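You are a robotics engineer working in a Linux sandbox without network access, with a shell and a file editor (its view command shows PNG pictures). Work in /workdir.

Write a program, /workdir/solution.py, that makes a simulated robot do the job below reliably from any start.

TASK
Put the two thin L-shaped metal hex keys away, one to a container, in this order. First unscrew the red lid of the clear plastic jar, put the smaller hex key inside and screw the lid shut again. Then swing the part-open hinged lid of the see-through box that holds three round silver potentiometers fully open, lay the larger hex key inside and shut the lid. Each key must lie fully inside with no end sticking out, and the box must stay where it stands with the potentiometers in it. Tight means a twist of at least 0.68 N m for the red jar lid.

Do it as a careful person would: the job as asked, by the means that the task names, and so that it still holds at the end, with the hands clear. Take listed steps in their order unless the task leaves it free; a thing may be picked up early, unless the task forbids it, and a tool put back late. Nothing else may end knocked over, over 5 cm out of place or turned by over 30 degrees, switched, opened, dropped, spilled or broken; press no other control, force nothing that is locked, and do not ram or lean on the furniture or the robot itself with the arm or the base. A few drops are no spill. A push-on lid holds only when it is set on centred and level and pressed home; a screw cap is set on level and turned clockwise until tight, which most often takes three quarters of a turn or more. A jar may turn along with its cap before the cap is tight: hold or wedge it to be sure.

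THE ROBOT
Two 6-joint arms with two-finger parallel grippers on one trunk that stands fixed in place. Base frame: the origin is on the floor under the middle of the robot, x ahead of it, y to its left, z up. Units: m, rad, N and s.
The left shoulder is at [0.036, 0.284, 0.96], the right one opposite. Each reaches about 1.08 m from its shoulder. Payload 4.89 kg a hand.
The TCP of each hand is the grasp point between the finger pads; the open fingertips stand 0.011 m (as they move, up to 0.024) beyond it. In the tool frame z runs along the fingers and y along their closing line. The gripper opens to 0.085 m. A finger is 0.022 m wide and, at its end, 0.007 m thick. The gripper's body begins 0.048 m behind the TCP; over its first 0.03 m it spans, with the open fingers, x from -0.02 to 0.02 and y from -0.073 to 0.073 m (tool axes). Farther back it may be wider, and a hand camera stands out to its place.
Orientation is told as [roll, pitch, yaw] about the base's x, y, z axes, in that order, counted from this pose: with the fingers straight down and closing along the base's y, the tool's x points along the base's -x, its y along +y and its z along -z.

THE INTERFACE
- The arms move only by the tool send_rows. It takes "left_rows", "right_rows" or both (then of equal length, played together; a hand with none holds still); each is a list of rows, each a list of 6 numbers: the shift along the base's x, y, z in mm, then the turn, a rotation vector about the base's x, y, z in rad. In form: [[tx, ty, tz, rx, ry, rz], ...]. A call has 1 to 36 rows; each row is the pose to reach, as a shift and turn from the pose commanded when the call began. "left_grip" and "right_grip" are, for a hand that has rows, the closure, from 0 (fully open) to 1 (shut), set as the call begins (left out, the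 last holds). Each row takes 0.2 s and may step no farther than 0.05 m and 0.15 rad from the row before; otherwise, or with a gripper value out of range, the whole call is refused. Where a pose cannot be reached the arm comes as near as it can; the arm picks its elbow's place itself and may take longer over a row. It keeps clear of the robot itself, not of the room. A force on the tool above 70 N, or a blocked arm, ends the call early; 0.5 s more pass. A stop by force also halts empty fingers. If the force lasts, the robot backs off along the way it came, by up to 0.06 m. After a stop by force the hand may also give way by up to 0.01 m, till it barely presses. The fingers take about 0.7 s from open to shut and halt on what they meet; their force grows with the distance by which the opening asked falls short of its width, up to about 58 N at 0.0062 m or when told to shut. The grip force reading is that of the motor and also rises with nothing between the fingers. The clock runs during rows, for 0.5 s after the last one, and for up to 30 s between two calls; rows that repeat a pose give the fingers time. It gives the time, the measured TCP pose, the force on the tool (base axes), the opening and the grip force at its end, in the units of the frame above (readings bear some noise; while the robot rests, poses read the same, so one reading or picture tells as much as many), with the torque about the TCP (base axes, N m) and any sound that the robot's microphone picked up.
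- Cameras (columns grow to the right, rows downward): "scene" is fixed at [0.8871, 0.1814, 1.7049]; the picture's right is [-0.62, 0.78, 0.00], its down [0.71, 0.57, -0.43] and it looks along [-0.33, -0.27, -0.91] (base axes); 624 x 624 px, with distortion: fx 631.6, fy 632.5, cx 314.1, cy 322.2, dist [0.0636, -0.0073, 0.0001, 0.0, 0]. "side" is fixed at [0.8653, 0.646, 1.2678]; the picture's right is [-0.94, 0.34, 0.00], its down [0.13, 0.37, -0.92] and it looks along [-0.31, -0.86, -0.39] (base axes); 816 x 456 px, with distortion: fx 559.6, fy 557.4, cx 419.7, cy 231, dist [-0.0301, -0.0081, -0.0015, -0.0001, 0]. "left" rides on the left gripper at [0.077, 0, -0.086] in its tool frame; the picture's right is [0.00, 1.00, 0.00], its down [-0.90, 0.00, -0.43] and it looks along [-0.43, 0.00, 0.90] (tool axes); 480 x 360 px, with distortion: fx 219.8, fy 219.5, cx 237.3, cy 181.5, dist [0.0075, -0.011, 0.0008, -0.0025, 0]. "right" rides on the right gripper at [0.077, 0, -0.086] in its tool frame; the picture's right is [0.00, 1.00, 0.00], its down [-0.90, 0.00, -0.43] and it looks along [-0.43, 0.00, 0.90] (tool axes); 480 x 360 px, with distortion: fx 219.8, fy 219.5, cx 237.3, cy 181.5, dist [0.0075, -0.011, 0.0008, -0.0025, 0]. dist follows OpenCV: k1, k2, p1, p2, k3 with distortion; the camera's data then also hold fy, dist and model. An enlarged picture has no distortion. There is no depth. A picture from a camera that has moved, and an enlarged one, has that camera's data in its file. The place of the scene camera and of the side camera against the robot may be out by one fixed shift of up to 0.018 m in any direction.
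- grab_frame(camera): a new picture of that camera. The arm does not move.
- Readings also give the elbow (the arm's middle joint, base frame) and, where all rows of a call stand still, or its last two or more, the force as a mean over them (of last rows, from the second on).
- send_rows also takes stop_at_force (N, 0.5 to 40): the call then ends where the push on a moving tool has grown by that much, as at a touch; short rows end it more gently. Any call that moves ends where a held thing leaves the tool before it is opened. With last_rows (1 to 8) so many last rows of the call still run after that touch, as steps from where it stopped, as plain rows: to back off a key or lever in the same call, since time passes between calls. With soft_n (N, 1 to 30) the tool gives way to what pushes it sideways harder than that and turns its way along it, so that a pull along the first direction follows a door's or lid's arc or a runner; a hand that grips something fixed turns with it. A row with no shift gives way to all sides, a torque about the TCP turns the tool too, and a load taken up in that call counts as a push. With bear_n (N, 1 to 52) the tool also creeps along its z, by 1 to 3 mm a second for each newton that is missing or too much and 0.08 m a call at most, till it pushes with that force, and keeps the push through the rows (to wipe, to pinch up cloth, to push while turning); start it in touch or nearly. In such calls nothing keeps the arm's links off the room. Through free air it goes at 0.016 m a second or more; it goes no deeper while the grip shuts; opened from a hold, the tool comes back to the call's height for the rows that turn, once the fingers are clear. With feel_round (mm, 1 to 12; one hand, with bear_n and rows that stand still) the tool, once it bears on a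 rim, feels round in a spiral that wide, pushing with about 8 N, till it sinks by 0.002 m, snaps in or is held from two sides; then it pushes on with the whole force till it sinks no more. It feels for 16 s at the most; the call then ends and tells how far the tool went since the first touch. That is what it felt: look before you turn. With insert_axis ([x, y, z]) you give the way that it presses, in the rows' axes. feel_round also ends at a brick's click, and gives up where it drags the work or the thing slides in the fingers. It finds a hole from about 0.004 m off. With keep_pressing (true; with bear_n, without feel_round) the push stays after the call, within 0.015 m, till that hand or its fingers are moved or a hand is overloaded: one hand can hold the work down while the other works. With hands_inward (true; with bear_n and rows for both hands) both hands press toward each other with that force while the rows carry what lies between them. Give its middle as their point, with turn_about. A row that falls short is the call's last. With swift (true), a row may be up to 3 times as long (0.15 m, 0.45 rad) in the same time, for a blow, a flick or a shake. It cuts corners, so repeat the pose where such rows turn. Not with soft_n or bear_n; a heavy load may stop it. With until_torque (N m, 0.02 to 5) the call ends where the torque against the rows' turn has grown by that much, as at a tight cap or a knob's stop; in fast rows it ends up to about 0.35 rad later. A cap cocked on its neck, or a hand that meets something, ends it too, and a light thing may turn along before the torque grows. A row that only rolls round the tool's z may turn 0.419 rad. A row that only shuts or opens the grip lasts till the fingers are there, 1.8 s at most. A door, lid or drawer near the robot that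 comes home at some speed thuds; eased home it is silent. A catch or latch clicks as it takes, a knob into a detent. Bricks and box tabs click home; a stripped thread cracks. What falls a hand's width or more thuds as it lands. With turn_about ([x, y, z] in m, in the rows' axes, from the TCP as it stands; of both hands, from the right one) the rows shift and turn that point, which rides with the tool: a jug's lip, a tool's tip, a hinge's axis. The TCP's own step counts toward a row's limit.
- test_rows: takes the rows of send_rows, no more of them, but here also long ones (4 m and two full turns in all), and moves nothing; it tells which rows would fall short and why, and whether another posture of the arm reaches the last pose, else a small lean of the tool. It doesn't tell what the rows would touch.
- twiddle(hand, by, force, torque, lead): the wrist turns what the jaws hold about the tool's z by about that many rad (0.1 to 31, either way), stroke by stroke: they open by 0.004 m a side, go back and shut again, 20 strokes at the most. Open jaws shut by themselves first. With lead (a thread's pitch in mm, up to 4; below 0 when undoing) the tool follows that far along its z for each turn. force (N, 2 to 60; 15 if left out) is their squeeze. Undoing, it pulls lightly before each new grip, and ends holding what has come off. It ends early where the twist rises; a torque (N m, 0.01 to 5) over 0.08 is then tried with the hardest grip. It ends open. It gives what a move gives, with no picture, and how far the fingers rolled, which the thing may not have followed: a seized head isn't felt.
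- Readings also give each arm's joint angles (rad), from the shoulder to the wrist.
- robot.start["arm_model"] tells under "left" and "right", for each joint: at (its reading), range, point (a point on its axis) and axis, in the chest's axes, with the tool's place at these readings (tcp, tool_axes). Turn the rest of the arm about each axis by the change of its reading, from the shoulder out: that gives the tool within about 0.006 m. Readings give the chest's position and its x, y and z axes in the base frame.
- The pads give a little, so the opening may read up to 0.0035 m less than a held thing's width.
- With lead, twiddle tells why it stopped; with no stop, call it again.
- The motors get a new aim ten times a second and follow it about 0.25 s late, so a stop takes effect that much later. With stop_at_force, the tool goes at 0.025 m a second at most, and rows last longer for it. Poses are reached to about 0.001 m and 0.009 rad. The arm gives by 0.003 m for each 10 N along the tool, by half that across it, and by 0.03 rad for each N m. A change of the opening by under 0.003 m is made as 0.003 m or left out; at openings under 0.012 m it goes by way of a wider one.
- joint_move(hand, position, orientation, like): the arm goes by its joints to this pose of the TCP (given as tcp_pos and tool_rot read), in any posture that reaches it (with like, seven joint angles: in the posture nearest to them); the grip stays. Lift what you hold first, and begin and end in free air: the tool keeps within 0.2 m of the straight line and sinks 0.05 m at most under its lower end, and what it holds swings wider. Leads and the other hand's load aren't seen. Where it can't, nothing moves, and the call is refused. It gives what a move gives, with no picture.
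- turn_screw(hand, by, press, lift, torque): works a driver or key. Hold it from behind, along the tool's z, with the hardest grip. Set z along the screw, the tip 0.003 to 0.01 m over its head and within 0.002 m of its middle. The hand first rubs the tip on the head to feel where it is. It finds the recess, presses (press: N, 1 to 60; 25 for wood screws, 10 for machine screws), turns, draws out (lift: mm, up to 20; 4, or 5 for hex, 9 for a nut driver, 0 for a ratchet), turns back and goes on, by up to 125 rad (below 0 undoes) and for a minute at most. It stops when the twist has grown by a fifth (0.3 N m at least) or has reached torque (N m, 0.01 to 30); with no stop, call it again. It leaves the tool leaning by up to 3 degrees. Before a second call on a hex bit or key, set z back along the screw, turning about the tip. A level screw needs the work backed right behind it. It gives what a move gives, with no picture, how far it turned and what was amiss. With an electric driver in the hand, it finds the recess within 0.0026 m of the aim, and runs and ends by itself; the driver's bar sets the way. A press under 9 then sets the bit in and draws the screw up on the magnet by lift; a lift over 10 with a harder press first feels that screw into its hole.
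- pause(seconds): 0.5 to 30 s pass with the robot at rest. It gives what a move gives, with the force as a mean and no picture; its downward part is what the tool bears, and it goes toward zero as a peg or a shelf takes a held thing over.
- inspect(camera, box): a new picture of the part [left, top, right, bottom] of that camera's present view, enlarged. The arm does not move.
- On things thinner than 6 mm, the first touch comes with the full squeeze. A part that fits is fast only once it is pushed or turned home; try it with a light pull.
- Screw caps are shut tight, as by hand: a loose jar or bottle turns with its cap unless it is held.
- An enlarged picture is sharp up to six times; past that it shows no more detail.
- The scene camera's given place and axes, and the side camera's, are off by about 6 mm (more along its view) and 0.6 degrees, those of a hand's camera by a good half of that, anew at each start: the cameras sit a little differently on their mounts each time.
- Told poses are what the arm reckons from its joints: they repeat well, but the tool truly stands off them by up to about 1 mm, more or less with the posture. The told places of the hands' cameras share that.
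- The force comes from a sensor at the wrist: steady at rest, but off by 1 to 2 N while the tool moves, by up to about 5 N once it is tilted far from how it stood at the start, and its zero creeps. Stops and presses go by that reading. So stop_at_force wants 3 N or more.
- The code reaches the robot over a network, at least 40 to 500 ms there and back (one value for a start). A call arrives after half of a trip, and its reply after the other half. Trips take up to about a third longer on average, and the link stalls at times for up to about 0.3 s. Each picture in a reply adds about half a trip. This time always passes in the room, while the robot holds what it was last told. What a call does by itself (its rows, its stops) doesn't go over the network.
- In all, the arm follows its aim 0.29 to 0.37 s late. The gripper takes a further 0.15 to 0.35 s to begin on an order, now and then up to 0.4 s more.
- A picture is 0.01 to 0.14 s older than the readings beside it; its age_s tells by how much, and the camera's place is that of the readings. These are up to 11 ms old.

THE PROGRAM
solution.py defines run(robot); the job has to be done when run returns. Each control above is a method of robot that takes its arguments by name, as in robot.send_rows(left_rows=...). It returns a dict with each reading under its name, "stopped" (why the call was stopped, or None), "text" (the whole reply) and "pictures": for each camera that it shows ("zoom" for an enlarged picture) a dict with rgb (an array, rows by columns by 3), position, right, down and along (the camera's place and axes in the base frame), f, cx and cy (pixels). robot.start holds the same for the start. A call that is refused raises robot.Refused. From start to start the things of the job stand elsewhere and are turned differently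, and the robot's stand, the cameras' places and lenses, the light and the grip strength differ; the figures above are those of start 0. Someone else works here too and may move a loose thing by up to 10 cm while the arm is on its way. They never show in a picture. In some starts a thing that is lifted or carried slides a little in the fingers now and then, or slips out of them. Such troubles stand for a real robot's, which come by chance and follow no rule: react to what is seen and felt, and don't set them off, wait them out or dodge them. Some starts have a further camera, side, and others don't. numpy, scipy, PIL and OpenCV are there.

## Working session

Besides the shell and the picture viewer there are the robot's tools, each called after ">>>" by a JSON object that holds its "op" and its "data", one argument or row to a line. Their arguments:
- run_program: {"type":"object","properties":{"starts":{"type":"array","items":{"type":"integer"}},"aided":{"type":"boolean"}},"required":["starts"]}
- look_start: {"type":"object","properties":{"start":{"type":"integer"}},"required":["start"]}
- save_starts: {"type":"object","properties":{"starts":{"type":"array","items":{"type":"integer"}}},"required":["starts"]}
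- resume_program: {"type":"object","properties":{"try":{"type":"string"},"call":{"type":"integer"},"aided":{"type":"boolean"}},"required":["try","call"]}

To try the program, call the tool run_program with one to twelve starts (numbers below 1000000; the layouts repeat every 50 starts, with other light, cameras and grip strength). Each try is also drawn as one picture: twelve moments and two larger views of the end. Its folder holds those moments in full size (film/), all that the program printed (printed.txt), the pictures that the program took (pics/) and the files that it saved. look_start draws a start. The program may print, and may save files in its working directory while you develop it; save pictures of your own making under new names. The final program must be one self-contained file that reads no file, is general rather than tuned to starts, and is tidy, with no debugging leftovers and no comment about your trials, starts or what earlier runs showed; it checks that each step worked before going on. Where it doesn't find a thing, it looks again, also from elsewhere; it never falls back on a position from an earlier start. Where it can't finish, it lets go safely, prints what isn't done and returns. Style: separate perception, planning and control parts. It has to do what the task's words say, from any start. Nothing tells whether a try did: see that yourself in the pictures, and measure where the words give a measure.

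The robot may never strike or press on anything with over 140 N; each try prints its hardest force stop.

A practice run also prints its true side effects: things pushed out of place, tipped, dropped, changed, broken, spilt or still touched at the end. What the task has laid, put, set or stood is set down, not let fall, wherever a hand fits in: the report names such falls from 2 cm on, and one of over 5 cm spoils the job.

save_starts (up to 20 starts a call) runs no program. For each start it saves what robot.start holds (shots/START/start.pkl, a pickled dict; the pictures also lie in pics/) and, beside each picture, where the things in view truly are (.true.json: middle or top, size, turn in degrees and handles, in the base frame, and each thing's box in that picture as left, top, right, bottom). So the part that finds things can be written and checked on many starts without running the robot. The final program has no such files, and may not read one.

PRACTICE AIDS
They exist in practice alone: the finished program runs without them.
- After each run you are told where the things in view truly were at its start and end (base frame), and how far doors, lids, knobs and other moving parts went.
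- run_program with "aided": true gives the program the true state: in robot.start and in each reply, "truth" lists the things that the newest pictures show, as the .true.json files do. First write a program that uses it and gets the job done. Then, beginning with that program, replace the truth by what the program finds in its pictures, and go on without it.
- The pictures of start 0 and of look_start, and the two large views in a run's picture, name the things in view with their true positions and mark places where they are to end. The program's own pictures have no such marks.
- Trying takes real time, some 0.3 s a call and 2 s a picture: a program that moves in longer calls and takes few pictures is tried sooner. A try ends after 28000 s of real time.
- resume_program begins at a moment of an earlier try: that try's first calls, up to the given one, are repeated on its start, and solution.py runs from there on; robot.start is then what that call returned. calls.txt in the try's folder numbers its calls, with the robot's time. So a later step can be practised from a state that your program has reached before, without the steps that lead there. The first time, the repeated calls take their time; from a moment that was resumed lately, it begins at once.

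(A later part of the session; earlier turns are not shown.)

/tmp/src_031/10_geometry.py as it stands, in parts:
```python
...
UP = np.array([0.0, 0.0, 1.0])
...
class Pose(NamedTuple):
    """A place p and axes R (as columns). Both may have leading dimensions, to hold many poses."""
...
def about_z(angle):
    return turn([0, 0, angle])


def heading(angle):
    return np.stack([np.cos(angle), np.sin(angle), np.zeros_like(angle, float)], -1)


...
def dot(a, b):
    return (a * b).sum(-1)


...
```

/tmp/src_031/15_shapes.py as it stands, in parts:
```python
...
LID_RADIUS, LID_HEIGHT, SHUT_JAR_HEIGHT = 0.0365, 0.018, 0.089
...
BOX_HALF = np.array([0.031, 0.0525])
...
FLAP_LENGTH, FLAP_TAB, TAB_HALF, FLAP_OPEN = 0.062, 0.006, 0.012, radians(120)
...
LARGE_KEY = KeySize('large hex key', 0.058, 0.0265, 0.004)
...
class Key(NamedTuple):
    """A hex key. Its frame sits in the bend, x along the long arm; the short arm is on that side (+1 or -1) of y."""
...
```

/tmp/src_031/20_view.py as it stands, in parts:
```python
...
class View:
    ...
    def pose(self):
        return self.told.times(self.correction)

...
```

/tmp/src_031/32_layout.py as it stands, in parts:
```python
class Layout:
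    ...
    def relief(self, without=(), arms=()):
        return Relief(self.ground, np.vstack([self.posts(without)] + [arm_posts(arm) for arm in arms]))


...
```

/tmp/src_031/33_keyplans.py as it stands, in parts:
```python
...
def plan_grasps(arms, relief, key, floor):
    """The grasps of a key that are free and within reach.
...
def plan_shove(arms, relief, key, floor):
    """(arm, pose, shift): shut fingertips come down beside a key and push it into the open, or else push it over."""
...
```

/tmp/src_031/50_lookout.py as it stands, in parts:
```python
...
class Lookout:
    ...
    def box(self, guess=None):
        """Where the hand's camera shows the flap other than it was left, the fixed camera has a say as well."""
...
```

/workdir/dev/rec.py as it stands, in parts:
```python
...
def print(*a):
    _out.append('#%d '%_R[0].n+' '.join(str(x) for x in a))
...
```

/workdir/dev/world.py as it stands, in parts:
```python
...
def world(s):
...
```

```bash
cd /workdir && rm -rf /tmp/src_031 && cp -r src /tmp/src_031 && cp solution.py /tmp/solution_031.py && cat dev/droptest.py && cat dev/off.py && cat dev/rec.py && cat dev/mk.sh
```

```text
# ---- practice only: lets a key go at the wall of the box or the lid's edge and tests how it is got back ----
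def _run(robot):
    rig = Rig(robot); job = Job(rig, survey(rig)); look, layout, mover = job.look, job.layout, job.mover
    rng = np.random.default_rng(int(1e6 * rig.arms['left'].pose.p[0] + 1e6*rig.readings['t']) % 1000)
    job.achieve('find the things', lambda: len(layout.keys) == 2, look.everything)
    def there_and_back():
        home = layout.jar_home
        for target in (home + (0.02, -0.06, 0), home):
            layout.jar_home = target
            try: job.put_jar_back(); print('JAR', (1000 * (layout.jar - target)).round(1))
            except Trouble as t: print('trouble', t); job.recover()
    coin = rng.random() < 0.5
    if coin: there_and_back()
    job.achieve('open the jar', job.jar_is_open, job.open_jar)
    if not coin: there_and_back()
    for size in (SMALL_KEY, LARGE_KEY):
        drops = fails = 0
        if size is LARGE_KEY: job.achieve('open the box', job.box_is_open, job.open_box)
        while fails < 5:
            try:
                if size is LARGE_KEY:
                    if drops and job.key_is_in(size, layout.in_box, POT_HEIGHT): print('IN', robot.truth[size.name]); break
                    look.box()
                else: look.loose_lid(); look.jar()
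                arm = job.fetch_key(size, layout.box.pose.p if size is LARGE_KEY else layout.jar); fails = 0
                held = arm.load.key
                if drops == 3: job.lay_aside(arm, arm); break
                for _ in range(300):
                    a = rng.uniform(0.5, 1.5) * math.pi; way = heading(a)
                    edge = way * (BOX_HALF / abs(way[:2])).min() + way * (0.002 + rng.normal() * 0.004)
                    axes = about_z(rng.uniform(0, 7)) @ arm.pose.R
                    spot = layout.box.pose.apply(edge) + (BOX_HEIGHT + 0.011) * UP if size is LARGE_KEY else layout.lid + heading(2 * a) * (LID_RADIUS + 0.003 + 0.003 * rng.normal()) + 0.01 * UP
                    pose = Pose(spot - axes @ held.middle, axes)
                    if margin_of(arm, mover.relief(), pose, np.vstack([hand_points(0.02), held.line()])): break
                mover.go(arm, pose); arm.set_opening(0.012); job.leave_load(arm, layout.ground.height); arm.nudge(0.04 * UP, step=0.01)
                drops += 1; t = robot.truth[size.name]; print('DROP', size.name, layout.box.pose.p.round(4).tolist(), round(float(bearing(layout.box.pose.R[:,0])),3), t['centre'], t['tilt'])
            except Trouble as t:
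                print('trouble', t); job.recover(); fails += 1
import sys,glob,os,pickle,time
sys.path.insert(0,'/workdir/dev')
from build import build
from mont import mont
_names=sorted(os.path.basename(f)[:-3] for f in glob.glob('/workdir/src/*.py'))
open('/tmp/sol_off.py','w').write(build(_names,out=None))
exec(compile(open('/tmp/sol_off.py').read(),'/tmp/sol_off.py','exec'))
np.set_printoptions(precision=4,suppress=True,linewidth=200)
IDENT=Pose(np.zeros(3),np.eye(3))
def load(run,corr=None):
    log=pickle.load(open(f'/workdir/runs/{run}/log.pkl','rb')); out=[]
    for e in log:
        for c,p in e['pictures'].items():
            if 'rgb' not in p: continue
            cam=e['kw'].get('camera',c); st=e['state']; hand=(); tool=None
            if cam in('left','right'):
                tool=Pose(np.array(st[cam+'_tcp_pos']),Rotation.from_euler('xyz',st[cam+'_tool_rot']).as_matrix()@TOOL_DOWN)
                hand=[tool.apply(x) for x in hand_silhouette(max(0,st[cam+'_width']))]
                p={**p,'position':tool.apply(CAMERA_IN_TOOL)}
            v=View(cam,p,(corr or {}).get(cam,IDENT),hand); v.tag=e['tag'] or 'start'; v.truth=e['truth']; v.call=e['call']; v.tool=tool; v.state=st
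            out.append(v)
    return out
def bgr(a): return np.ascontiguousarray(np.clip(a,0,255).astype(np.uint8)[...,::-1])
def topview(a): return np.ascontiguousarray(a[::-1,::-1])
RUNS12=[f'012_start{s}' for s in (8,10,22,26,43,47,15,48,36,11,17,25)]
RUNS13=[f'013_start{s}' for s in (3,27,33,20,42,45)]
def getlog(run):
    run=str(run)
    if '_' not in run: run=os.path.basename(sorted(glob.glob(f'/workdir/runs/*_start{run}'))[-1])
    return pickle.load(open(f'/workdir/runs/{run}/log.pkl','rb'))
def toolpose(st,side): return Pose(np.array(st[side+'_tcp_pos']),Rotation.from_euler('xyz',st[side+'_tool_rot']).as_matrix()@TOOL_DOWN)
def load2(run):
    log,ex=getlog(run); out={}; corr={c:Pose(*v) for c,v in ex.get('corr',{}).items()}
    for e in log:
        for c,p in e['pictures'].items():
            cam=e['kw'].get('camera',c); st=e['state']; hand=(); tool=None; p={**p,'rgb':cv2.imdecode(p['rgb'],1)}
            if cam in('left','right'):
                tool=toolpose(st,cam); hand=[tool.apply(x) for x in hand_silhouette(max(0,st[cam+'_width']))]
                p={**p,'position':tool.apply(CAMERA_IN_TOOL)}
            v=View(cam,p,corr.get(cam,IDENT),hand); v.tag=e['tag']; v.truth=e['truth']; v.call=e['call']; v.tool=tool; v.state=st
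            out[e['call'] or cam]=v
    L=None
    if 'ground' in ex:
        g=Ground.__new__(Ground); g.__dict__.update(ex['ground']); g.height=float(g.height); g.sheet=Sheet(*WORK_AREA,0.004); L=Layout(g)
    return out,L
def show(views,size=400,cols=3,out='/tmp/m.png'):
    ims=[]
    for v in views:
        im=bgr(v.rgb) if hasattr(v,'rgb') else v
        im=cv2.resize(im,(size,size),interpolation=cv2.INTER_AREA)
        if hasattr(v,'call'): cv2.putText(im,f'{v.call} {v.camera}',(5,18),0,0.6,(255,0,0),2)
        ims.append(im)
    while len(ims)%cols: ims.append(ims[0]*0)
    cv2.imwrite(out,np.vstack([np.hstack(ims[i:i+cols]) for i in range(0,len(ims),cols)]))
def boxviews():
    out=[]
    for d,h,a in pickle.load(open('/tmp/boxviews.pkl','rb')):
        v=View.__new__(View); v.__dict__.update(d); v.told=Pose(*v.told); v.correction=Pose(*v.correction); out.append((v,h,a))
    return out

# ---- development wrapper (never part of the final file) ----
import pickle as _pk, traceback as _tb, builtins as _bi
_out=[]
def print(*a):
    _out.append('#%d '%_R[0].n+' '.join(str(x) for x in a))
_R=[None]
class _Rec:
    def __init__(s, robot):
        s._r=robot; s.Refused=robot.Refused; s.start={k:v for k,v in robot.start.items() if k!='truth'}; s.truth={}; s.log=[]; s.state={}; s.n=0; s.tag=None; _R[0]=s
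        s._see('start',{},robot.start)
    def _see(s,name,kw,o):
        for x in o.get('truth') or []:
            n=x['name']
            if n in ('volume potentiometer','potentiometer shaft'): continue
            s.truth[n]=x
        s.state.update({k:v for k,v in o.items() if k not in('pictures','truth','text')})
        import sys
        f=sys._getframe(); st=[]
        while f:
            if f.f_code.co_name not in('call','_see','_send','<listcomp>','<genexpr>','<module>','run','__init__','_run') and f.f_globals is globals(): st.append(f.f_code.co_name)
            f=f.f_back
        keep=name in('inspect','grab_frame','start')
        s.log.append(dict(call=s.n,name=name,kw={k:(v if 'rows' not in k else (len(v),v[-1])) for k,v in kw.items()},state={k:v for k,v in s.state.items() if k!='arm_model'},truth=dict(s.truth),tag='/'.join(st[::-1]),text=o.get('text','')[:1500],
             pictures={c:{k:(v if k!='rgb' else cv2.imencode('.jpg',v,[1,97,cv2.IMWRITE_JPEG_SAMPLING_FACTOR,cv2.IMWRITE_JPEG_SAMPLING_FACTOR_444])[1]) for k,v in p.items()} for c,p in (o.get('pictures') or {}).items() if keep}))
    def __getattr__(s,name):
        f=getattr(s._r,name)
        def call(**kw):
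            s.n+=1
            o=f(**kw); s._see(name,kw,o); return {k:v for k,v in o.items() if k!='truth'}
        return call
_run=run; _cal=calibrate; _extra={}
def calibrate(*a):
    r=_cal(*a); _extra['corr']={k:tuple(v) for k,v in r[0].items()}; _extra['height']=r[1]; return r
_Ground=Ground.__init__
def _gi(s,*a):
    _Ground(s,*a); _extra['ground']={k:(tuple(v) if k=='_front_edge' else np.copy(v)) for k,v in s.__dict__.items() if k!='sheet'}
Ground.__init__=_gi
def run(robot):
    r=_Rec(robot)
    try: _run(r)
    except Exception:
        _out.append(_tb.format_exc()); _bi.print('CRASH',_out[-1][-400:])
    finally:
        _pk.dump((r.log,_extra),open('log.pkl','wb')); open('out.txt','w').write('\n'.join(_out)+'\n')
#!/bin/bash
# runs the mock on two cores: mk.sh seeds...
export OMP_NUM_THREADS=1; a=(); b=(); i=0
for s in "$@"; do if (( i++ % 2 )); then b+=($s); else a+=($s); fi; done
timeout 570 python -u /workdir/dev/mock.py ${a[@]} > /tmp/m1.txt 2>&1 &
timeout 570 python -u /workdir/dev/mock.py ${b[@]} > /tmp/m2.txt 2>&1; wait; cat /tmp/m1.txt /tmp/m2.txt
```

```bash
cd /workdir && cat src/10_geometry.py src/22_ground.py && wc -l dev/mock.py
```

```text
# ======================================================================================
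# Geometry
# ======================================================================================

UP = np.array([0.0, 0.0, 1.0])
TOOL_DOWN = np.diag([-1.0, 1.0, -1.0])


class Trouble(Exception):
    """A step did not work out; the caller may look again and retry."""


class Missing(Trouble):
    """A thing is not to be seen anywhere."""


class Pose(NamedTuple):
    """A place p and axes R (as columns). Both may have leading dimensions, to hold many poses."""
    p: np.ndarray
    R: np.ndarray

    def apply(self, points):
        points = np.asarray(points, float)
        if self.p.ndim == 1:
            return points @ self.R.T + self.p
        return points @ self.R.swapaxes(-1, -2) + self.p[..., None, :]

    def local(self, points):
        return (np.asarray(points) - self.p) @ self.R

    def times(self, other):
        return Pose(self.p + (self.R @ other.p[..., None])[..., 0], self.R @ other.R)

    def inverse(self):
        return Pose(-self.R.T @ self.p, self.R.T)

    def shifted(self, by):
        return Pose(self.p + by, self.R)

    def backed(self, distance):
        return Pose(self.p - distance * self.R[..., 2], self.R)

    def pick(self, index):
        return Pose(self.p[index], self.R[index])


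def stack(poses):
    return Pose(np.array([pose.p for pose in poses]), np.array([pose.R for pose in poses]))


def turn(vector):
    return cv2.Rodrigues(np.asarray(vector, float))[0]


def turn_vector(R):
    return Rotation.from_matrix(R).as_rotvec()


def about_z(angle):
    return turn([0, 0, angle])


def heading(angle):
    return np.stack([np.cos(angle), np.sin(angle), np.zeros_like(angle, float)], -1)


def bearing(vector):
    return np.arctan2(vector[..., 1], vector[..., 0])


def wrap(angle):
    return (angle + math.pi) % math.tau - math.pi


def dot(a, b):
    return (a * b).sum(-1)


def length(vector):
    return np.linalg.norm(vector, axis=-1)


def unit(vector):
    return vector / length(vector)[..., None]


def lift(xy, z):
    """Points of the plane, put at height z."""
    xy = np.asarray(xy, float)[..., :2]
    return np.concatenate([xy, np.broadcast_to(z, xy.shape[:-1])[..., None]], -1)


def apart(a, b):
    """Horizontal distance."""
    return length(np.asarray(a)[..., :2] - np.asarray(b)[..., :2])


def seen_against(eye, points, height):
    """Where on a level plane these points appear to an eye."""
    return eye + (points - eye) * (height - eye[2]) / (points[..., 2:] - eye[2])


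def circle(centre, radius, count=48):
    return centre + radius * heading(np.arange(count) * math.tau / count)


def along_line(corners, step):
    """Points at most a step apart along a chain of straight pieces."""
    corners = np.asarray(corners, float)
    pieces = [np.linspace(a, b, math.ceil(length(b - a) / step), endpoint=False)
              for a, b in zip(corners[:-1], corners[1:])]
    return np.vstack(pieces + [corners[-1:]])


def between(a, b, step, angle_step=0.1):
    """The poses of the straight way from a (left out) to b."""
    shift, rotation = b.p - a.p, turn_vector(b.R @ a.R.T)
    count = max(1, math.ceil(max(length(shift) / step, length(rotation) / angle_step)))
    return [Pose(a.p + shift * t, turn(rotation * t) @ a.R) for t in np.arange(1, count + 1) / count]


def hand_axes(yaw, lean=0.0, toward=None):
    """Tool axes: fingers down and turned by yaw, then leant so that they point toward a heading."""
    toward = yaw if toward is None else toward
    return turn(-lean * heading(toward + math.pi / 2)) @ about_z(yaw) @ TOOL_DOWN

def disc(radius):
    reach = math.ceil(radius)
    return np.uint8(np.hypot(*np.ogrid[-reach:reach + 1, -reach:reach + 1]) <= radius + 0.3)


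class Stereo:
    """The surface that two views taken side by side along y show, by its parallax against the bench."""

    def __init__(self, pair, height):
        first, second = sorted(pair, key=lambda view: view.pose.p[1])
        self.eye, self.height = first.pose.p, height
        self.sheet = Sheet(np.array(WORK_AREA[0]) - (0, 0.35), np.array(WORK_AREA[1]) + 0.3, 0.002)
        self.plane, pictures, masks = self.sheet.points(height), [], []
        for view in (first, second):
            colours, shown = view.sample(self.plane, cv2.GaussianBlur(np.float32(view.rgb), (0, 0), 0.6))
            shown = cv2.morphologyEx(np.uint8(shown), cv2.MORPH_OPEN, disc(20))
            pictures.append(np.uint8(15.9 * np.sqrt(colours)) * shown[..., None])
            masks.append(cv2.erode(shown, disc(4)) > 0)
        matcher = cv2.StereoSGBM_create(minDisparity=-6, numDisparities=48, blockSize=5, P1=600, P2=2400,
                                        disp12MaxDiff=1, uniquenessRatio=10, speckleWindowSize=60, speckleRange=1,
                                        mode=cv2.STEREO_SGBM_MODE_HH)
        parallax = cv2.medianBlur(matcher.compute(*pictures), 5) / 16 * self.sheet.cell
        partner = self.sheet.index(self.plane - parallax[..., None] * (0, 1, 0))
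        self.valid = (parallax > -6 * self.sheet.cell) & masks[0] & masks[1][partner]
        share = parallax / (second.pose.p[1] - self.eye[1] + parallax)
        self.points = self.plane + (self.eye - self.plane) * share[..., None]

    def sees_through(self, points):
        """Which points hang in what this pair shows to be free air."""
        surface = cv2.dilate(np.where(self.valid, self.points[..., 2], np.inf), disc(3))
        return surface[self.sheet.index(seen_against(self.eye, points, self.height))] < points[:, 2] - 0.025


class Ground:
    """The bench: its height, where it is bare, and how high the things that are no part of the job stand on it."""

    def __init__(self, pairs, height):
        self.height, self.sheet = height, Sheet(*WORK_AREA, 0.004)
        stereos = [Stereo(pair, height) for pair in pairs]
        points = np.vstack([stereo.points[stereo.valid] for stereo in stereos])
        backdrop = np.vstack([stereo.plane[stereo.valid] for stereo in stereos])
        inside = ((points[:, :2] > WORK_AREA[0]) & (points[:, :2] < WORK_AREA[1])).all(1)
        level = self._density(points[inside & (abs(points[:, 2] - height) < 0.006)])
        patches = ndimage.label(cv2.morphologyEx(np.uint8(level > 1.5), cv2.MORPH_OPEN, disc(4)))[0]
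        self.bare = patches == 1 + np.bincount(patches[patches > 0] - 1, minlength=1).argmax()
        if self.bare.sum() * self.sheet.cell ** 2 < 0.05:
            raise Trouble('no bench to be seen')
        front = self.sheet.place(np.column_stack([self.bare.argmax(0), range(self.sheet.shape[1])]))[self.bare.any(0)]
        self._front_edge = stats.siegelslopes(*front.T)
        points = points[inside & (points[:, 2] > height + 0.012) & (self.inset(backdrop) > 0.01)]
        points = points[~np.any([stereo.sees_through(points) for stereo in stereos], 0)]
        self.tops = np.zeros(self.sheet.shape, np.float32)
        np.maximum.at(self.tops, self.sheet.index(points), points[:, 2])
        self.tops = cv2.morphologyEx(self.tops * (self._density(points) > 1), cv2.MORPH_CLOSE, disc(2))
        self._drop_specks()

    def _density(self, points):
        counts = np.zeros(self.sheet.shape)
        np.add.at(counts, self.sheet.index(points), 1)
        return ndimage.uniform_filter(counts, 3)

    def inset(self, points):
        """How far points lie behind the bench's front edge."""
        return points[..., 0] - np.polyval(self._front_edge, points[..., 1])

    def strike(self, centre, radius):
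        """Takes a thing of the job off the map, as it has a model of its own."""
        self.tops[apart(self.sheet.points(0), centre) < radius] = 0
        self._drop_specks()

    def _drop_specks(self):
        """Drops what is too small to be a thing, and what has no foot, as bare bench shows under all of it."""
        patches = ndimage.label(self.tops > 0)[0]
        sizes, feet = (np.bincount(patches.ravel(), weights)[patches] for weights in (None, ~self.bare.ravel()))
        self.tops[(sizes < 25) | (feet < 0.1 * sizes)] = 0

    def clutter(self, margin):
        return cv2.dilate(self.tops, disc(margin / self.sheet.cell))
131 dev/mock.py
```

```bash
cd /workdir && for s in 61 88; do echo == $s; grep -n "DROP\|clearing\|trouble\|IN\|changed [0-9]" runs/030_start$s/out.txt | cut -c1-170 | tail -42; done; cat dev/mock.py | head -140
```

```text
== 61
9:#153 DROP small hex key [0.7711, -0.0196, 0.8594] -0.003 [0.752, -0.391, 0.862] 0
12:#168 clearing True False False False
14:#198 DROP small hex key [0.7711, -0.0196, 0.8594] -0.003 [0.654, -0.113, 0.874] 98
21:#254 clearing False False True True
24:#285 DROP small hex key [0.7711, -0.0196, 0.8594] -0.003 [0.655, -0.126, 0.874] 72
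28:#308 clearing True False False True
35:#344 clearing True False False True
39:#376 clearing False False True True
43:#403 clearing False False True True
47:#430 clearing False False True True
48:#436 trouble the small hex key does not come to lie within reach
57:#473 clearing True False False True
64:#509 clearing True False False True
68:#541 clearing False False True True
72:#568 clearing False False True True
81:#618 trouble the small hex key does not come to lie within reach
85:#649 clearing True False False True
89:#683 clearing False False True True
96:#749 DROP large hex key [0.7715, -0.0196, 0.8594] -0.003 [0.766, 0.019, 0.88] 98
106:#810 clearing False False True True
109:#839 DROP large hex key [0.771, -0.0185, 0.8594] -0.012 [0.782, -0.099, 0.862] 0
113:#867 DROP large hex key [0.7718, -0.0197, 0.8594] -0.006 [0.729, -0.048, 0.862] 0
116:#884 clearing False False False False
117:#884 trouble no hand gets at the large hex key
118:#902 clearing False False False False
119:#902 trouble no hand gets at the large hex key
123:#921 changed 22
132:#974 trouble the large hex key is not to be seen
133:#982 clearing False False False False
134:#982 trouble no hand gets at the large hex key
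135:#1001 clearing False False False False
== 88
137:#907 DROP small hex key [0.8213, -0.0191, 0.8601] -0.014 [0.436, -0.158, 0.002] 180
141:#931 clearing True False False True
148:#967 clearing True False False True
155:#1006 clearing False False True True
159:#1034 clearing False False True True
168:#1072 clearing True False False True
169:#1085 trouble the small hex key does not come to lie within reach
176:#1114 clearing True False False True
185:#1158 clearing True False False True
192:#1194 clearing True False False True
201:#1238 clearing True False False True
208:#1274 clearing True False False True
209:#1287 trouble the small hex key does not come to lie within reach
218:#1324 clearing True False False True
225:#1360 clearing True False False True
232:#1399 clearing False False True True
236:#1427 clearing False False True True
245:#1465 clearing True False False True
246:#1478 trouble the small hex key does not come to lie within reach
253:#1507 clearing True False False True
262:#1551 clearing True False False True
269:#1587 clearing True False False True
278:#1631 clearing True False False True
285:#1667 clearing True False False True
286:#1680 trouble the small hex key does not come to lie within reach
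295:#1717 clearing True False False True
302:#1753 clearing True False False True
311:#1797 clearing True False False True
318:#1833 clearing True False False True
327:#1877 clearing True False False True
328:#1890 trouble the small hex key does not come to lie within reach
335:#1933 DROP large hex key [0.821, -0.0194, 0.8601] -0.024 [0.762, 0.013, 0.862] 180
339:#1967 DROP large hex key [0.8218, -0.0187, 0.8601] -0.016 [0.782, -0.057, 0.869] 90
347:#2010 clearing False False False False
348:#2010 trouble no hand gets at the large hex key
356:#2056 trouble the right hand did not get hold of the large hex key
364:#2096 clearing False False False False
365:#2096 trouble no hand gets at the large hex key
373:#2135 clearing False False False False
374:#2135 trouble no hand gets at the large hex key
378:#2155 changed 319
379:#2155 IN {'name': 'large hex key', 'centre': [0.782, -0.057, 0.869], 'size': [0.053, 0.054, 0.004], 'yaw': 87.0, 'tilt': 90, 'foot_top_z': [0.832, 0.906]}
# kinematic stand-in for the robot and the sights: tests planners and control flow offline
exec(open('/workdir/dev/world.py').read())
import traceback,builtins
SLIP=float(os.environ.get('SLIP',0)); MOVE=os.environ.get('MOVE'); VERB=os.environ.get('V')
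class Mock:
    class Refused(Exception): pass
    def __init__(s,n):
        rig,s.T=world(n%50); s.start=rig.robot.start; s.r={k:v for k,v in s.start.items() if k!='pictures'}; s.rng=np.random.default_rng(n)
        s.P={k:a.pose for k,a in rig.arms.items()}; s.chain={k:a.chain for k,a in rig.arms.items()}; s.w={'left':0.085,'right':0.085}; s.held={'left':None,'right':None}
        T=s.T; T.lid=T.jar+SHUT_JAR_HEIGHT*UP; s.turned=4.7; s.n=0; s.tq=0; s.inside={}; s.rows=0; s.move_at=s.rng.integers(15,100) if MOVE else -1; s.carry=[]
    def out(s,stopped=None):
        s.n+=1
        for k,p in s.P.items():
            s.r[k+'_tcp_pos']=p.p; s.r[k+'_tool_rot']=Rotation.from_matrix(p.R@TOOL_DOWN).as_euler('xyz'); s.r[k+'_width']=s.w[k]; s.r[k+'_ft_torque']=[0,0,s.tq]
        return {**s.r,'stopped':stopped,'text':''}
    def joint_move(s,hand,position,orientation,like):
        s.P[hand]=Pose(np.array(position),Rotation.from_euler('xyz',orientation).as_matrix()@TOOL_DOWN); return s.out()
    def fall(s,size,scatter=0):
        T=s.T; key=T.keys.pop(size)
        for _ in range(50):
            d=lift(s.rng.normal(size=2)*scatter,0.0); m=key.middle+d
            if apart(m,T.jar)<0.03 or (abs(T.box.pose.local(m)[:2])<BOX_HALF).all(): s.inside[size]=key; s.drop=key.middle[2]-0.86; return
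            floor=T.lid[2] if T.lid is not None and not T.jar_covered and apart(m,T.lid)<LID_RADIUS else 0.86
            k2=key._replace(pose=Pose(lift(key.pose.p+d,floor+size.thick/2),about_z(bearing(key.pose.R[:,0])+s.rng.normal()*scatter*30)))
            if not scatter or T.relief().room(k2.line()+0.004*UP,0.002)>0: break
        T.keys[size]=k2
    def move_jar(s):
        T=s.T
        for _ in range(200):
            d=s.rng.uniform(0.05,0.1)*heading(s.rng.uniform(0,7)); c=T.jar+d
            if T.ground.inset(c)>0.06 and T.relief(('jar',)).room(circle(c+0.02*UP*0,0.04)+0.0151*UP*0+0.0105*UP,0.01)>0 and all(apart(p.p,c)>0.1 or p.p[2]>1.0 for p in s.P.values()):
                if T.jar_covered: T.lid=T.lid+d
                T.jar=c; print('MOVED',s.n,c.round(3)); return
    def send_rows(s,**kw):
        k='left' if 'left_rows' in kw else 'right'; rows=np.array(kw[k+'_rows']); T=s.T; p0=s.P[k]; stopped=None; s.rows+=len(rows)
        if 0<s.move_at<=s.n and len(rows)>8 and 'jar' not in s.held.values() and not any(a.flipped and apart(a.pose.p,T.jar)<0.06 for a in JOB[0].mover.arms): s.move_jar(); s.move_at=-1
        assert 1<=len(rows)<=36,len(rows)
        R=[turn(r[3:]) for r in np.vstack([np.zeros(6),rows])]
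        assert length(np.diff(np.vstack([np.zeros(3),rows[:,:3]]),axis=0)).max()<=50
        for a,b in zip(R,R[1:]):
            v=turn_vector(b@a.T); assert length(v)<=0.15 or (length(np.cross(v,p0.R[:,2]))<0.003 and length(v)<0.419),v
        if k+'_grip' in kw:
            w=(1-kw[k+'_grip'])*0.085; h=s.held[k]
            if w>s.w[k] and h:
                s.held[k]=None; s.tq=0
                if isinstance(h,tuple) and isinstance(h[0],KeySize): s.fall(h[0])
            elif w<s.w[k]:
                if p0.R[2,2]>-0.5 and apart(p0.p,T.jar)<0.008: w=0.0796; s.held[k]='jar'
                elif length(p0.p-T.jar-JAR_HEIGHT*UP)<0.002 and 'put_jar_back' in [f.name for f in traceback.extract_stack()]: w=0.068; s.held[k]=('JAR',T.jar-p0.p,T.jar_covered); print('MOVED back')
                elif length(p0.p-T.lid)<0.008: w=0.073; s.held[k]=('lid',T.lid-p0.p)
                elif w==0:
                    for size,key in T.keys.items():
                        q=p0.local(key.pose.apply(key.skeleton(0.001)))
                        if ((abs(q[:,0])<0.011)&(abs(q[:,1])<s.w[k]/2)&(q[:,2]<fingertip(0.003)+0.001)&(q[:,2]>-0.01)).any():
                            ways=[key.pose.R@heading(a) for a in(0.,KEY_BEND)]; sk=min((wrap(2*(bearing(p0.R[:,1])+math.pi/2-bearing(x)))/2 for x in ways),key=abs)
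                            c=key.line()[abs(p0.local(key.line())[:,:2]).sum(1).argmin()]
                            kp=Pose(c+about_z(sk)@(key.pose.p-c),about_z(sk)@key.pose.R)
                            w=size.thick; s.held[k]=(size,p0.inverse().times(kp))
            s.w[k]=w
        h=s.held[k]; iskey=isinstance(h,tuple) and isinstance(h[0],KeySize)
        slip=s.rng.integers(len(rows)) if iskey and len(rows)>8 and 'stop_at_force' not in kw and s.rng.random()<SLIP*(0.2 if p0.inverse().times(T.keys[h[0]].pose).R[2,0]**2>0.3 else 1) else -1
        rel=T.relief(('flap','jar' if 'jar' in s.held.values() or apart(p0.p,T.jar)<0.075 else '','lid',*T.keys)); skin=hand_points(s.w[k]); worst=1
        for i,r in enumerate(rows):
            p=Pose(p0.p+r[:3]/1000,turn(r[3:])@p0.R); pts=p.apply(skin)
            if 'stop_at_force' in kw:
                low=pts[:,2].min(); floor=0.86
                if h and h[0]=='lid': low=p.p[2]+h[1][2]-LID_HEIGHT; floor=0.86+(0.0735 if apart(p.p,T.jar)<0.01 else 0)
                elif h and h[0]=='JAR': low=p.p[2]+h[1][2]
                elif apart(p.p,T.box.pose.p)<0.04 and not h and T.box.angle<0.1: floor=0.898
                elif T.lid is not None and not T.jar_covered and s.w[k]<0.03:
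                    on=apart(pts,T.lid)<LID_RADIUS
                    if on.any() and pts[on,2].min()<T.lid[2]: low,floor=pts[on,2].min(),T.lid[2]
                if low<floor and r[2]<0: p=p.shifted((floor-low)*UP); stopped='touch'
            else:
                room=min(rel.room(np.vstack([pts]+([p.times(h[1]).apply(T.keys[h[0]].skeleton())] if iskey else [])),0.0),pts[:,2].min()-0.859); worst=min(worst,room)
            if s.chain[k].solve(p,JOB[0].mover.arms[k=='right'].flipped if JOB else False)[1]<-0.02 and JOB: print('UNREACH',s.n,p.p.round(3))
            if h and h[0]=='lid' and apart(p.p,T.jar)<0.01 and p.p[2]<0.96:
                d=-turn_vector(p.R@s.P[k].R.T)[2]; s.turned=max(0,s.turned+d); s.tq=max(0,(s.turned-4.7)*20)*(d>=0)
                if 'until_torque' in kw and s.tq>0.5: stopped='tight'; s.turned=4.72
            s.P[k]=p
            if iskey: T.keys[h[0]]=T.keys[h[0]]._replace(pose=p.times(h[1])); s.carry.append((h[0].name[0],*T.keys[h[0]].middle))
            if i==slip: s.fall(h[0],0.015); s.held[k]=h=None; s.w[k]=0.0; stopped='left the tool'
            if stopped: break
        if worst<0: print('BUMP',s.n,round(worst,3),[f.name for f in traceback.extract_stack()][-9:-4])
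        if h and h[0]=='lid': T.lid=p.p+h[1]
        if h and h[0]=='JAR':
            T.jar=p.p+h[1]
            if h[2]: T.lid=T.jar+SHUT_JAR_HEIGHT*UP
        if VERB: builtins.print(s.n,k,len(rows),(1000*p.p).round(0),round(1000*s.w[k]),stopped or '',[f.name for f in traceback.extract_stack()][-9:-3])
        return s.out(stopped)
PF=Job.push_flap; JI=Job.__init__; JOB=[]
def ji(self,*a): JI(self,*a); JOB[:]=[self]
Job.__init__=ji
class FV:
    def __init__(s,c): s.camera=c
def patch(m):
    T=m.T; g=globals(); JOB.clear()
    def sv(rig):
        for arm in rig.arms.values():
            arm.set_opening(0.02)
            for pose in [park_pose(arm)]+survey_poses(arm)+[park_pose(arm)]: arm.follow(thinned(sweep(arm,pose),0.04))
        return T.ground
    m.pics=0
    def cu(self,c,*a): m.pics+=1; return FV(c)
    g['survey']=sv; Rig.close_up=cu
    def truth(sight):
        if sight is JAR: return Round(T.lid,True) if T.jar_covered else Round(T.jar+RING_HEIGHT*UP,False)
        if sight is LOOSE_LID: return None if T.jar_covered else Round(T.lid,True)
        if sight is BOX: return T.box
        return T.keys.get(sight.size)
    def place(f): return f.centre if isinstance(f,Round) else f.pose.p if isinstance(f,Box) else f.middle
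    def spots(self,sight,views): f=truth(sight); return [] if f is None else [lift(place(f),0.86)]
    def measure(sight,view,p,layout): f=truth(sight); return f if f is not None and apart(place(f),p)<0.025 else None
    RoundSight.measure=BoxSight.measure=KeySight.measure=measure
    g['still_there']=lambda view,top: bool(min(apart(top,T.jar),apart(top,T.lid))<0.005)
    class Ch:
        def __init__(s,*a): pass
        def covers(s,k): return True
        def places(s): return np.array([lift(k.middle,0.86) for k in T.keys.values()]).reshape(-1,3)
        def area(s,holds,h): return 4e-4*((LARGE_KEY if holds.__name__=='in_box' else SMALL_KEY) in m.inside)
    g['Change']=Ch; g['find_key_askew']=lambda *a: None
    def pf(self,arm,poses):
        PF(self,arm,poses); T.box=T.box._replace(angle=FLAP_OPEN if poses[-1].p[0]>poses[0].p[0] else 0.0)
    Job.push_flap=pf; Eyes.spots=spots
if __name__=='__main__':
  for n in (map(int,sys.argv[1:]) if sys.argv[1:] else range(50)):
    m=Mock(n); patch(m); t=time.time(); lines=[]
    print=lambda *a: (lines.append(' '.join(map(str,a))),VERB and builtins.print(*a))
    try: run(m); res=''
    except Exception as e: res=' '.join(traceback.format_exc().split())[-200:]
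    builtins.print(n,m.n,'calls',m.pics,'pics',m.rows,'rows %.0fs'%(time.time()-t),len(m.inside),res,[l.replace('Trouble with ','')[:110] for l in dict.fromkeys(lines) if any(w in l for w in('rouble','BUMP','UNREACH','MOVED')) and 'left the tool' not in l][:6] or '',[l[:40] for l in lines if 'ot done' in l] or '',flush=True)
```

```bash
cd /workdir && cat dev/world.py; for r in runs/02[2-9]*; do if [ -f $r/out.txt ]; then a=$(grep -c "left the tool" $r/out.txt); b=$(grep -c "^#[0-9]* askew .*\] .* \[" $r/out.txt); c=$(grep -c clearing $r/out.txt); d=$(grep -c "DROP" $r/out.txt); echo -n "$(basename $r | sed s/_start/:/) s$a a$b c$c d$d | "; fi; done
```

```text
# offline world for planner tests: truth layouts + a recorded ground shifted along
exec(open('/workdir/dev/off.py').read())
import json,copy
def base_ground():
    if os.path.exists('/tmp/ground.pkl'): 
        d=pickle.load(open('/tmp/ground.pkl','rb')); g=Ground.__new__(Ground); g.__dict__.update(d); g.sheet=Sheet(*WORK_AREA,0.004); return g
    cal=pickle.load(open('/tmp/cal.pkl','rb')); run='013_start33'
    corr={c:Pose(*v) for c,v in cal[run][0].items()}
    V=load(run,corr); S=[v for v in V if v.tag=='survey']; g=Ground((S[0:2],S[3:5],S[5:7]),cal[run][1])
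    g.strike(np.array([0.82,-0.17]),0.06); g.strike(np.array([0.82,0.03]),0.08); g.height=0.86; g.bare|=(g.tops==0)&(apart(g.sheet.points(0),[0.82,-0.07])<0.18)&(g.inset(g.sheet.points(0))>0)&(g.sheet.points(0)[...,0]<0.92)
    d=dict(g.__dict__); d.pop('sheet'); d['_front_edge']=tuple(d['_front_edge']); pickle.dump(d,open('/tmp/ground.pkl','wb')); return g
G0=base_ground()
class FakeRobot:
    def __init__(s,st): s.start=st
def world(s):
    st=pickle.load(open(f'/workdir/shots/{s}/start.pkl','rb')); T={}
    for f in glob.glob(f'/workdir/shots/{s}/pics/*.true.json'):
        for t in json.load(open(f))['things']: T[t['name']]=t
    J=lift(T['plastic jar']['centre'],0.86); d=J[:2]-[0.82,-0.17]
    g=copy.copy(G0); sh=np.round(d/0.004).astype(int); g.tops=np.roll(G0.tops,sh,(0,1)); g.bare=np.roll(G0.bare,sh,(0,1)); g._front_edge=(0,G0._front_edge[1]+d[0]); g.tops[:30]=0
    L=Layout(g); L.jar=J; L.box=Box(Pose(lift(T['clear parts box']['centre'],0.86),np.eye(3)),radians(49.7),np.array([[0.003,y,0] for y in(-POT_PITCH,0,POT_PITCH)]))
    for size,off in((SMALL_KEY,(14.5,6.5)),(LARGE_KEY,(22.7,8))):
        t=T[size.name]; R=about_z(radians(t['yaw']+147)); L.keys[size]=Key(size,1,Pose(lift(np.array(t['centre'])-R@np.array([*off,0])/1000,0.86+size.thick/2),R))
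    return Rig(FakeRobot(st)),L
022:1 s1 a0 c0 d0 | 022:10 s0 a0 c0 d0 | 022:2 s1 a0 c0 d0 | 022:3 s0 a0 c0 d0 | 022:4 s0 a0 c0 d0 | 022:9 s1 a0 c0 d0 | 023:0 s0 a0 c0 d2 | 023:11 s0 a0 c0 d2 | 023:12 s0 a0 c0 d2 | 023:13 s1 a0 c0 d2 | 023:14 s0 a0 c0 d2 | 023:18 s2 a0 c0 d2 | 023:19 s1 a0 c0 d2 | 023:6 s0 a0 c0 d2 | 024:0 s0 a9 c0 d2 | 024:12 s0 a2 c0 d3 | 024:13 s2 a3 c0 d5 | 024:6 s0 a0 c0 d4 | 025:0 s0 a7 c0 d6 | 025:12 s0 a7 c0 d5 | 025:13 s2 a22 c0 d5 | 025:19 s1 a5 c0 d2 | 026:55 s0 a0 c0 d0 | 026:58 s1 a0 c0 d0 | 026:65 s0 a0 c0 d0 | 026:72 s0 a0 c0 d0 | 026:76 s0 a2 c0 d0 | 026:77 s1 a0 c0 d0 | 026:89 s0 a0 c0 d0 | 026:96 s0 a0 c0 d0 | 026:97 s0 a1 c0 d0 | 026:98 s0 a0 c0 d0 | 027:55 s0 a0 c0 d0 | 027:65 s0 a0 c0 d0 | 027:66 s0 a0 c0 d0 | 027:67 s0 a0 c0 d0 | 027:70 s0 a0 c0 d0 | 027:71 s0 a0 c0 d0 | 027:73 s0 a0 c0 d0 | 027:74 s0 a0 c0 d0 | 027:75 s0 a0 c0 d0 | 027:76 s0 a0 c0 d0 | 027:78 s0 a0 c0 d0 | 027:79 s0 a0 c0 d0 | 028:79 s1 a0 c0 d0 | 028:80 s1 a1 c0 d0 | 028:81 s0 a0 c0 d0 | 028:82 s0 a16 c5 d0 | 028:83 s0 a0 c0 d0 | 028:84 s0 a0 c0 d0 | 028:85 s1 a0 c0 d0 | 028:86 s0 a0 c0 d0 | 028:87 s0 a0 c0 d0 | 028:88 s4 a18 c12 d0 | 028:90 s0 a0 c0 d0 | 028:91 s0 a0 c0 d0 | 029:82 s0 a0 c0 d0 | 029:87 s0 a0 c0 d0 | 029:88 s0 a0 c0 d0 | 029:92 s0 a0 c0 d0 | 029:93 s2 a0 c0 d0 | 029:94 s1 a0 c0 d0 | 029:95 s0 a0 c0 d0 | 029:99 s0 a0 c0 d0 | 
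```

```bash
cd /workdir && cat > /tmp/c1.py <<'EOF'
exec(open('/workdir/dev/world.py').read())
import collections
mode=sys.argv[1]; N=int(sys.argv[2]); res=collections.Counter(); rng=np.random.default_rng(5); fails=[]
t0=time.time()
for i in range(N):
    rig,L=world(int(rng.integers(50))); arms=list(rig.arms.values()); L.keys={}
    L.box=L.box._replace(angle=FLAP_OPEN); L.lid=L.jar+SHUT_JAR_HEIGHT*UP; size=LARGE_KEY
    wall=rng.choice([math.pi,math.pi,math.pi/2,-math.pi/2]); n=heading(wall); t=heading(wall+math.pi/2)
    half=BOX_HALF[0] if wall==math.pi else BOX_HALF[1]; other=BOX_HALF[1] if wall==math.pi else BOX_HALF[0]
    if mode=='level':
        R=about_z(rng.uniform(0,7) if rng.random()<0.5 else rng.integers(4)*math.pi/2+rng.normal()*0.1); key=Key(size,rng.choice([-1,1]),Pose(np.zeros(3),R))
    else:
        d=t*rng.choice([-1,1]); lean=rng.uniform(0.03,0.4); up=UP*math.cos(lean)-n*math.sin(lean)
        R=np.column_stack([d,up,np.cross(d,up)])
        if rng.random()<0.4: R=R@about_z(math.pi+0.44)
        key=Key(size,1,Pose(np.zeros(3),about_z(rng.normal()*0.08)@R))
    line=key.line()
    p=L.box.pose.p+n*(half+size.thick/2+rng.uniform(-0.002,0.003)-dot(line,n).min())+t*(rng.uniform(-0.7,0.7)*other-dot(line,t).mean())+UP*(size.thick/2-line[:,2].min())
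    key=key._replace(pose=Pose(p,key.pose.R)); L.keys[size]=key; relief=L.relief((size,))
    g=plan_grasps(arms,relief,key,0.86)
    if g: r='grasp'
    else:
        try: s=plan_shove(arms,relief,key,0.86); r='shove'
        except Trouble: r='none'
    res[r,round(wall,1)]+=1
print(mode,sorted(res.items()),round(time.time()-t0))
EOF
export OMP_NUM_THREADS=1; python /tmp/c1.py level 80 & python /tmp/c1.py edge 60; wait
```

```text
level [(('grasp', np.float64(-1.6)), 17), (('grasp', np.float64(1.6)), 16), (('grasp', np.float64(3.1)), 42), (('none', np.float64(-1.6)), 1), (('none', np.float64(3.1)), 1), (('shove', np.float64(-1.6)), 1), (('shove', np.float64(3.1)), 2)] 65
edge [(('grasp', np.float64(-1.6)), 4), (('grasp', np.float64(1.6)), 4), (('grasp', np.float64(3.1)), 17), (('none', np.float64(-1.6)), 11), (('none', np.float64(1.6)), 9), (('none', np.float64(3.1)), 14), (('shove', np.float64(3.1)), 1)] 115
```

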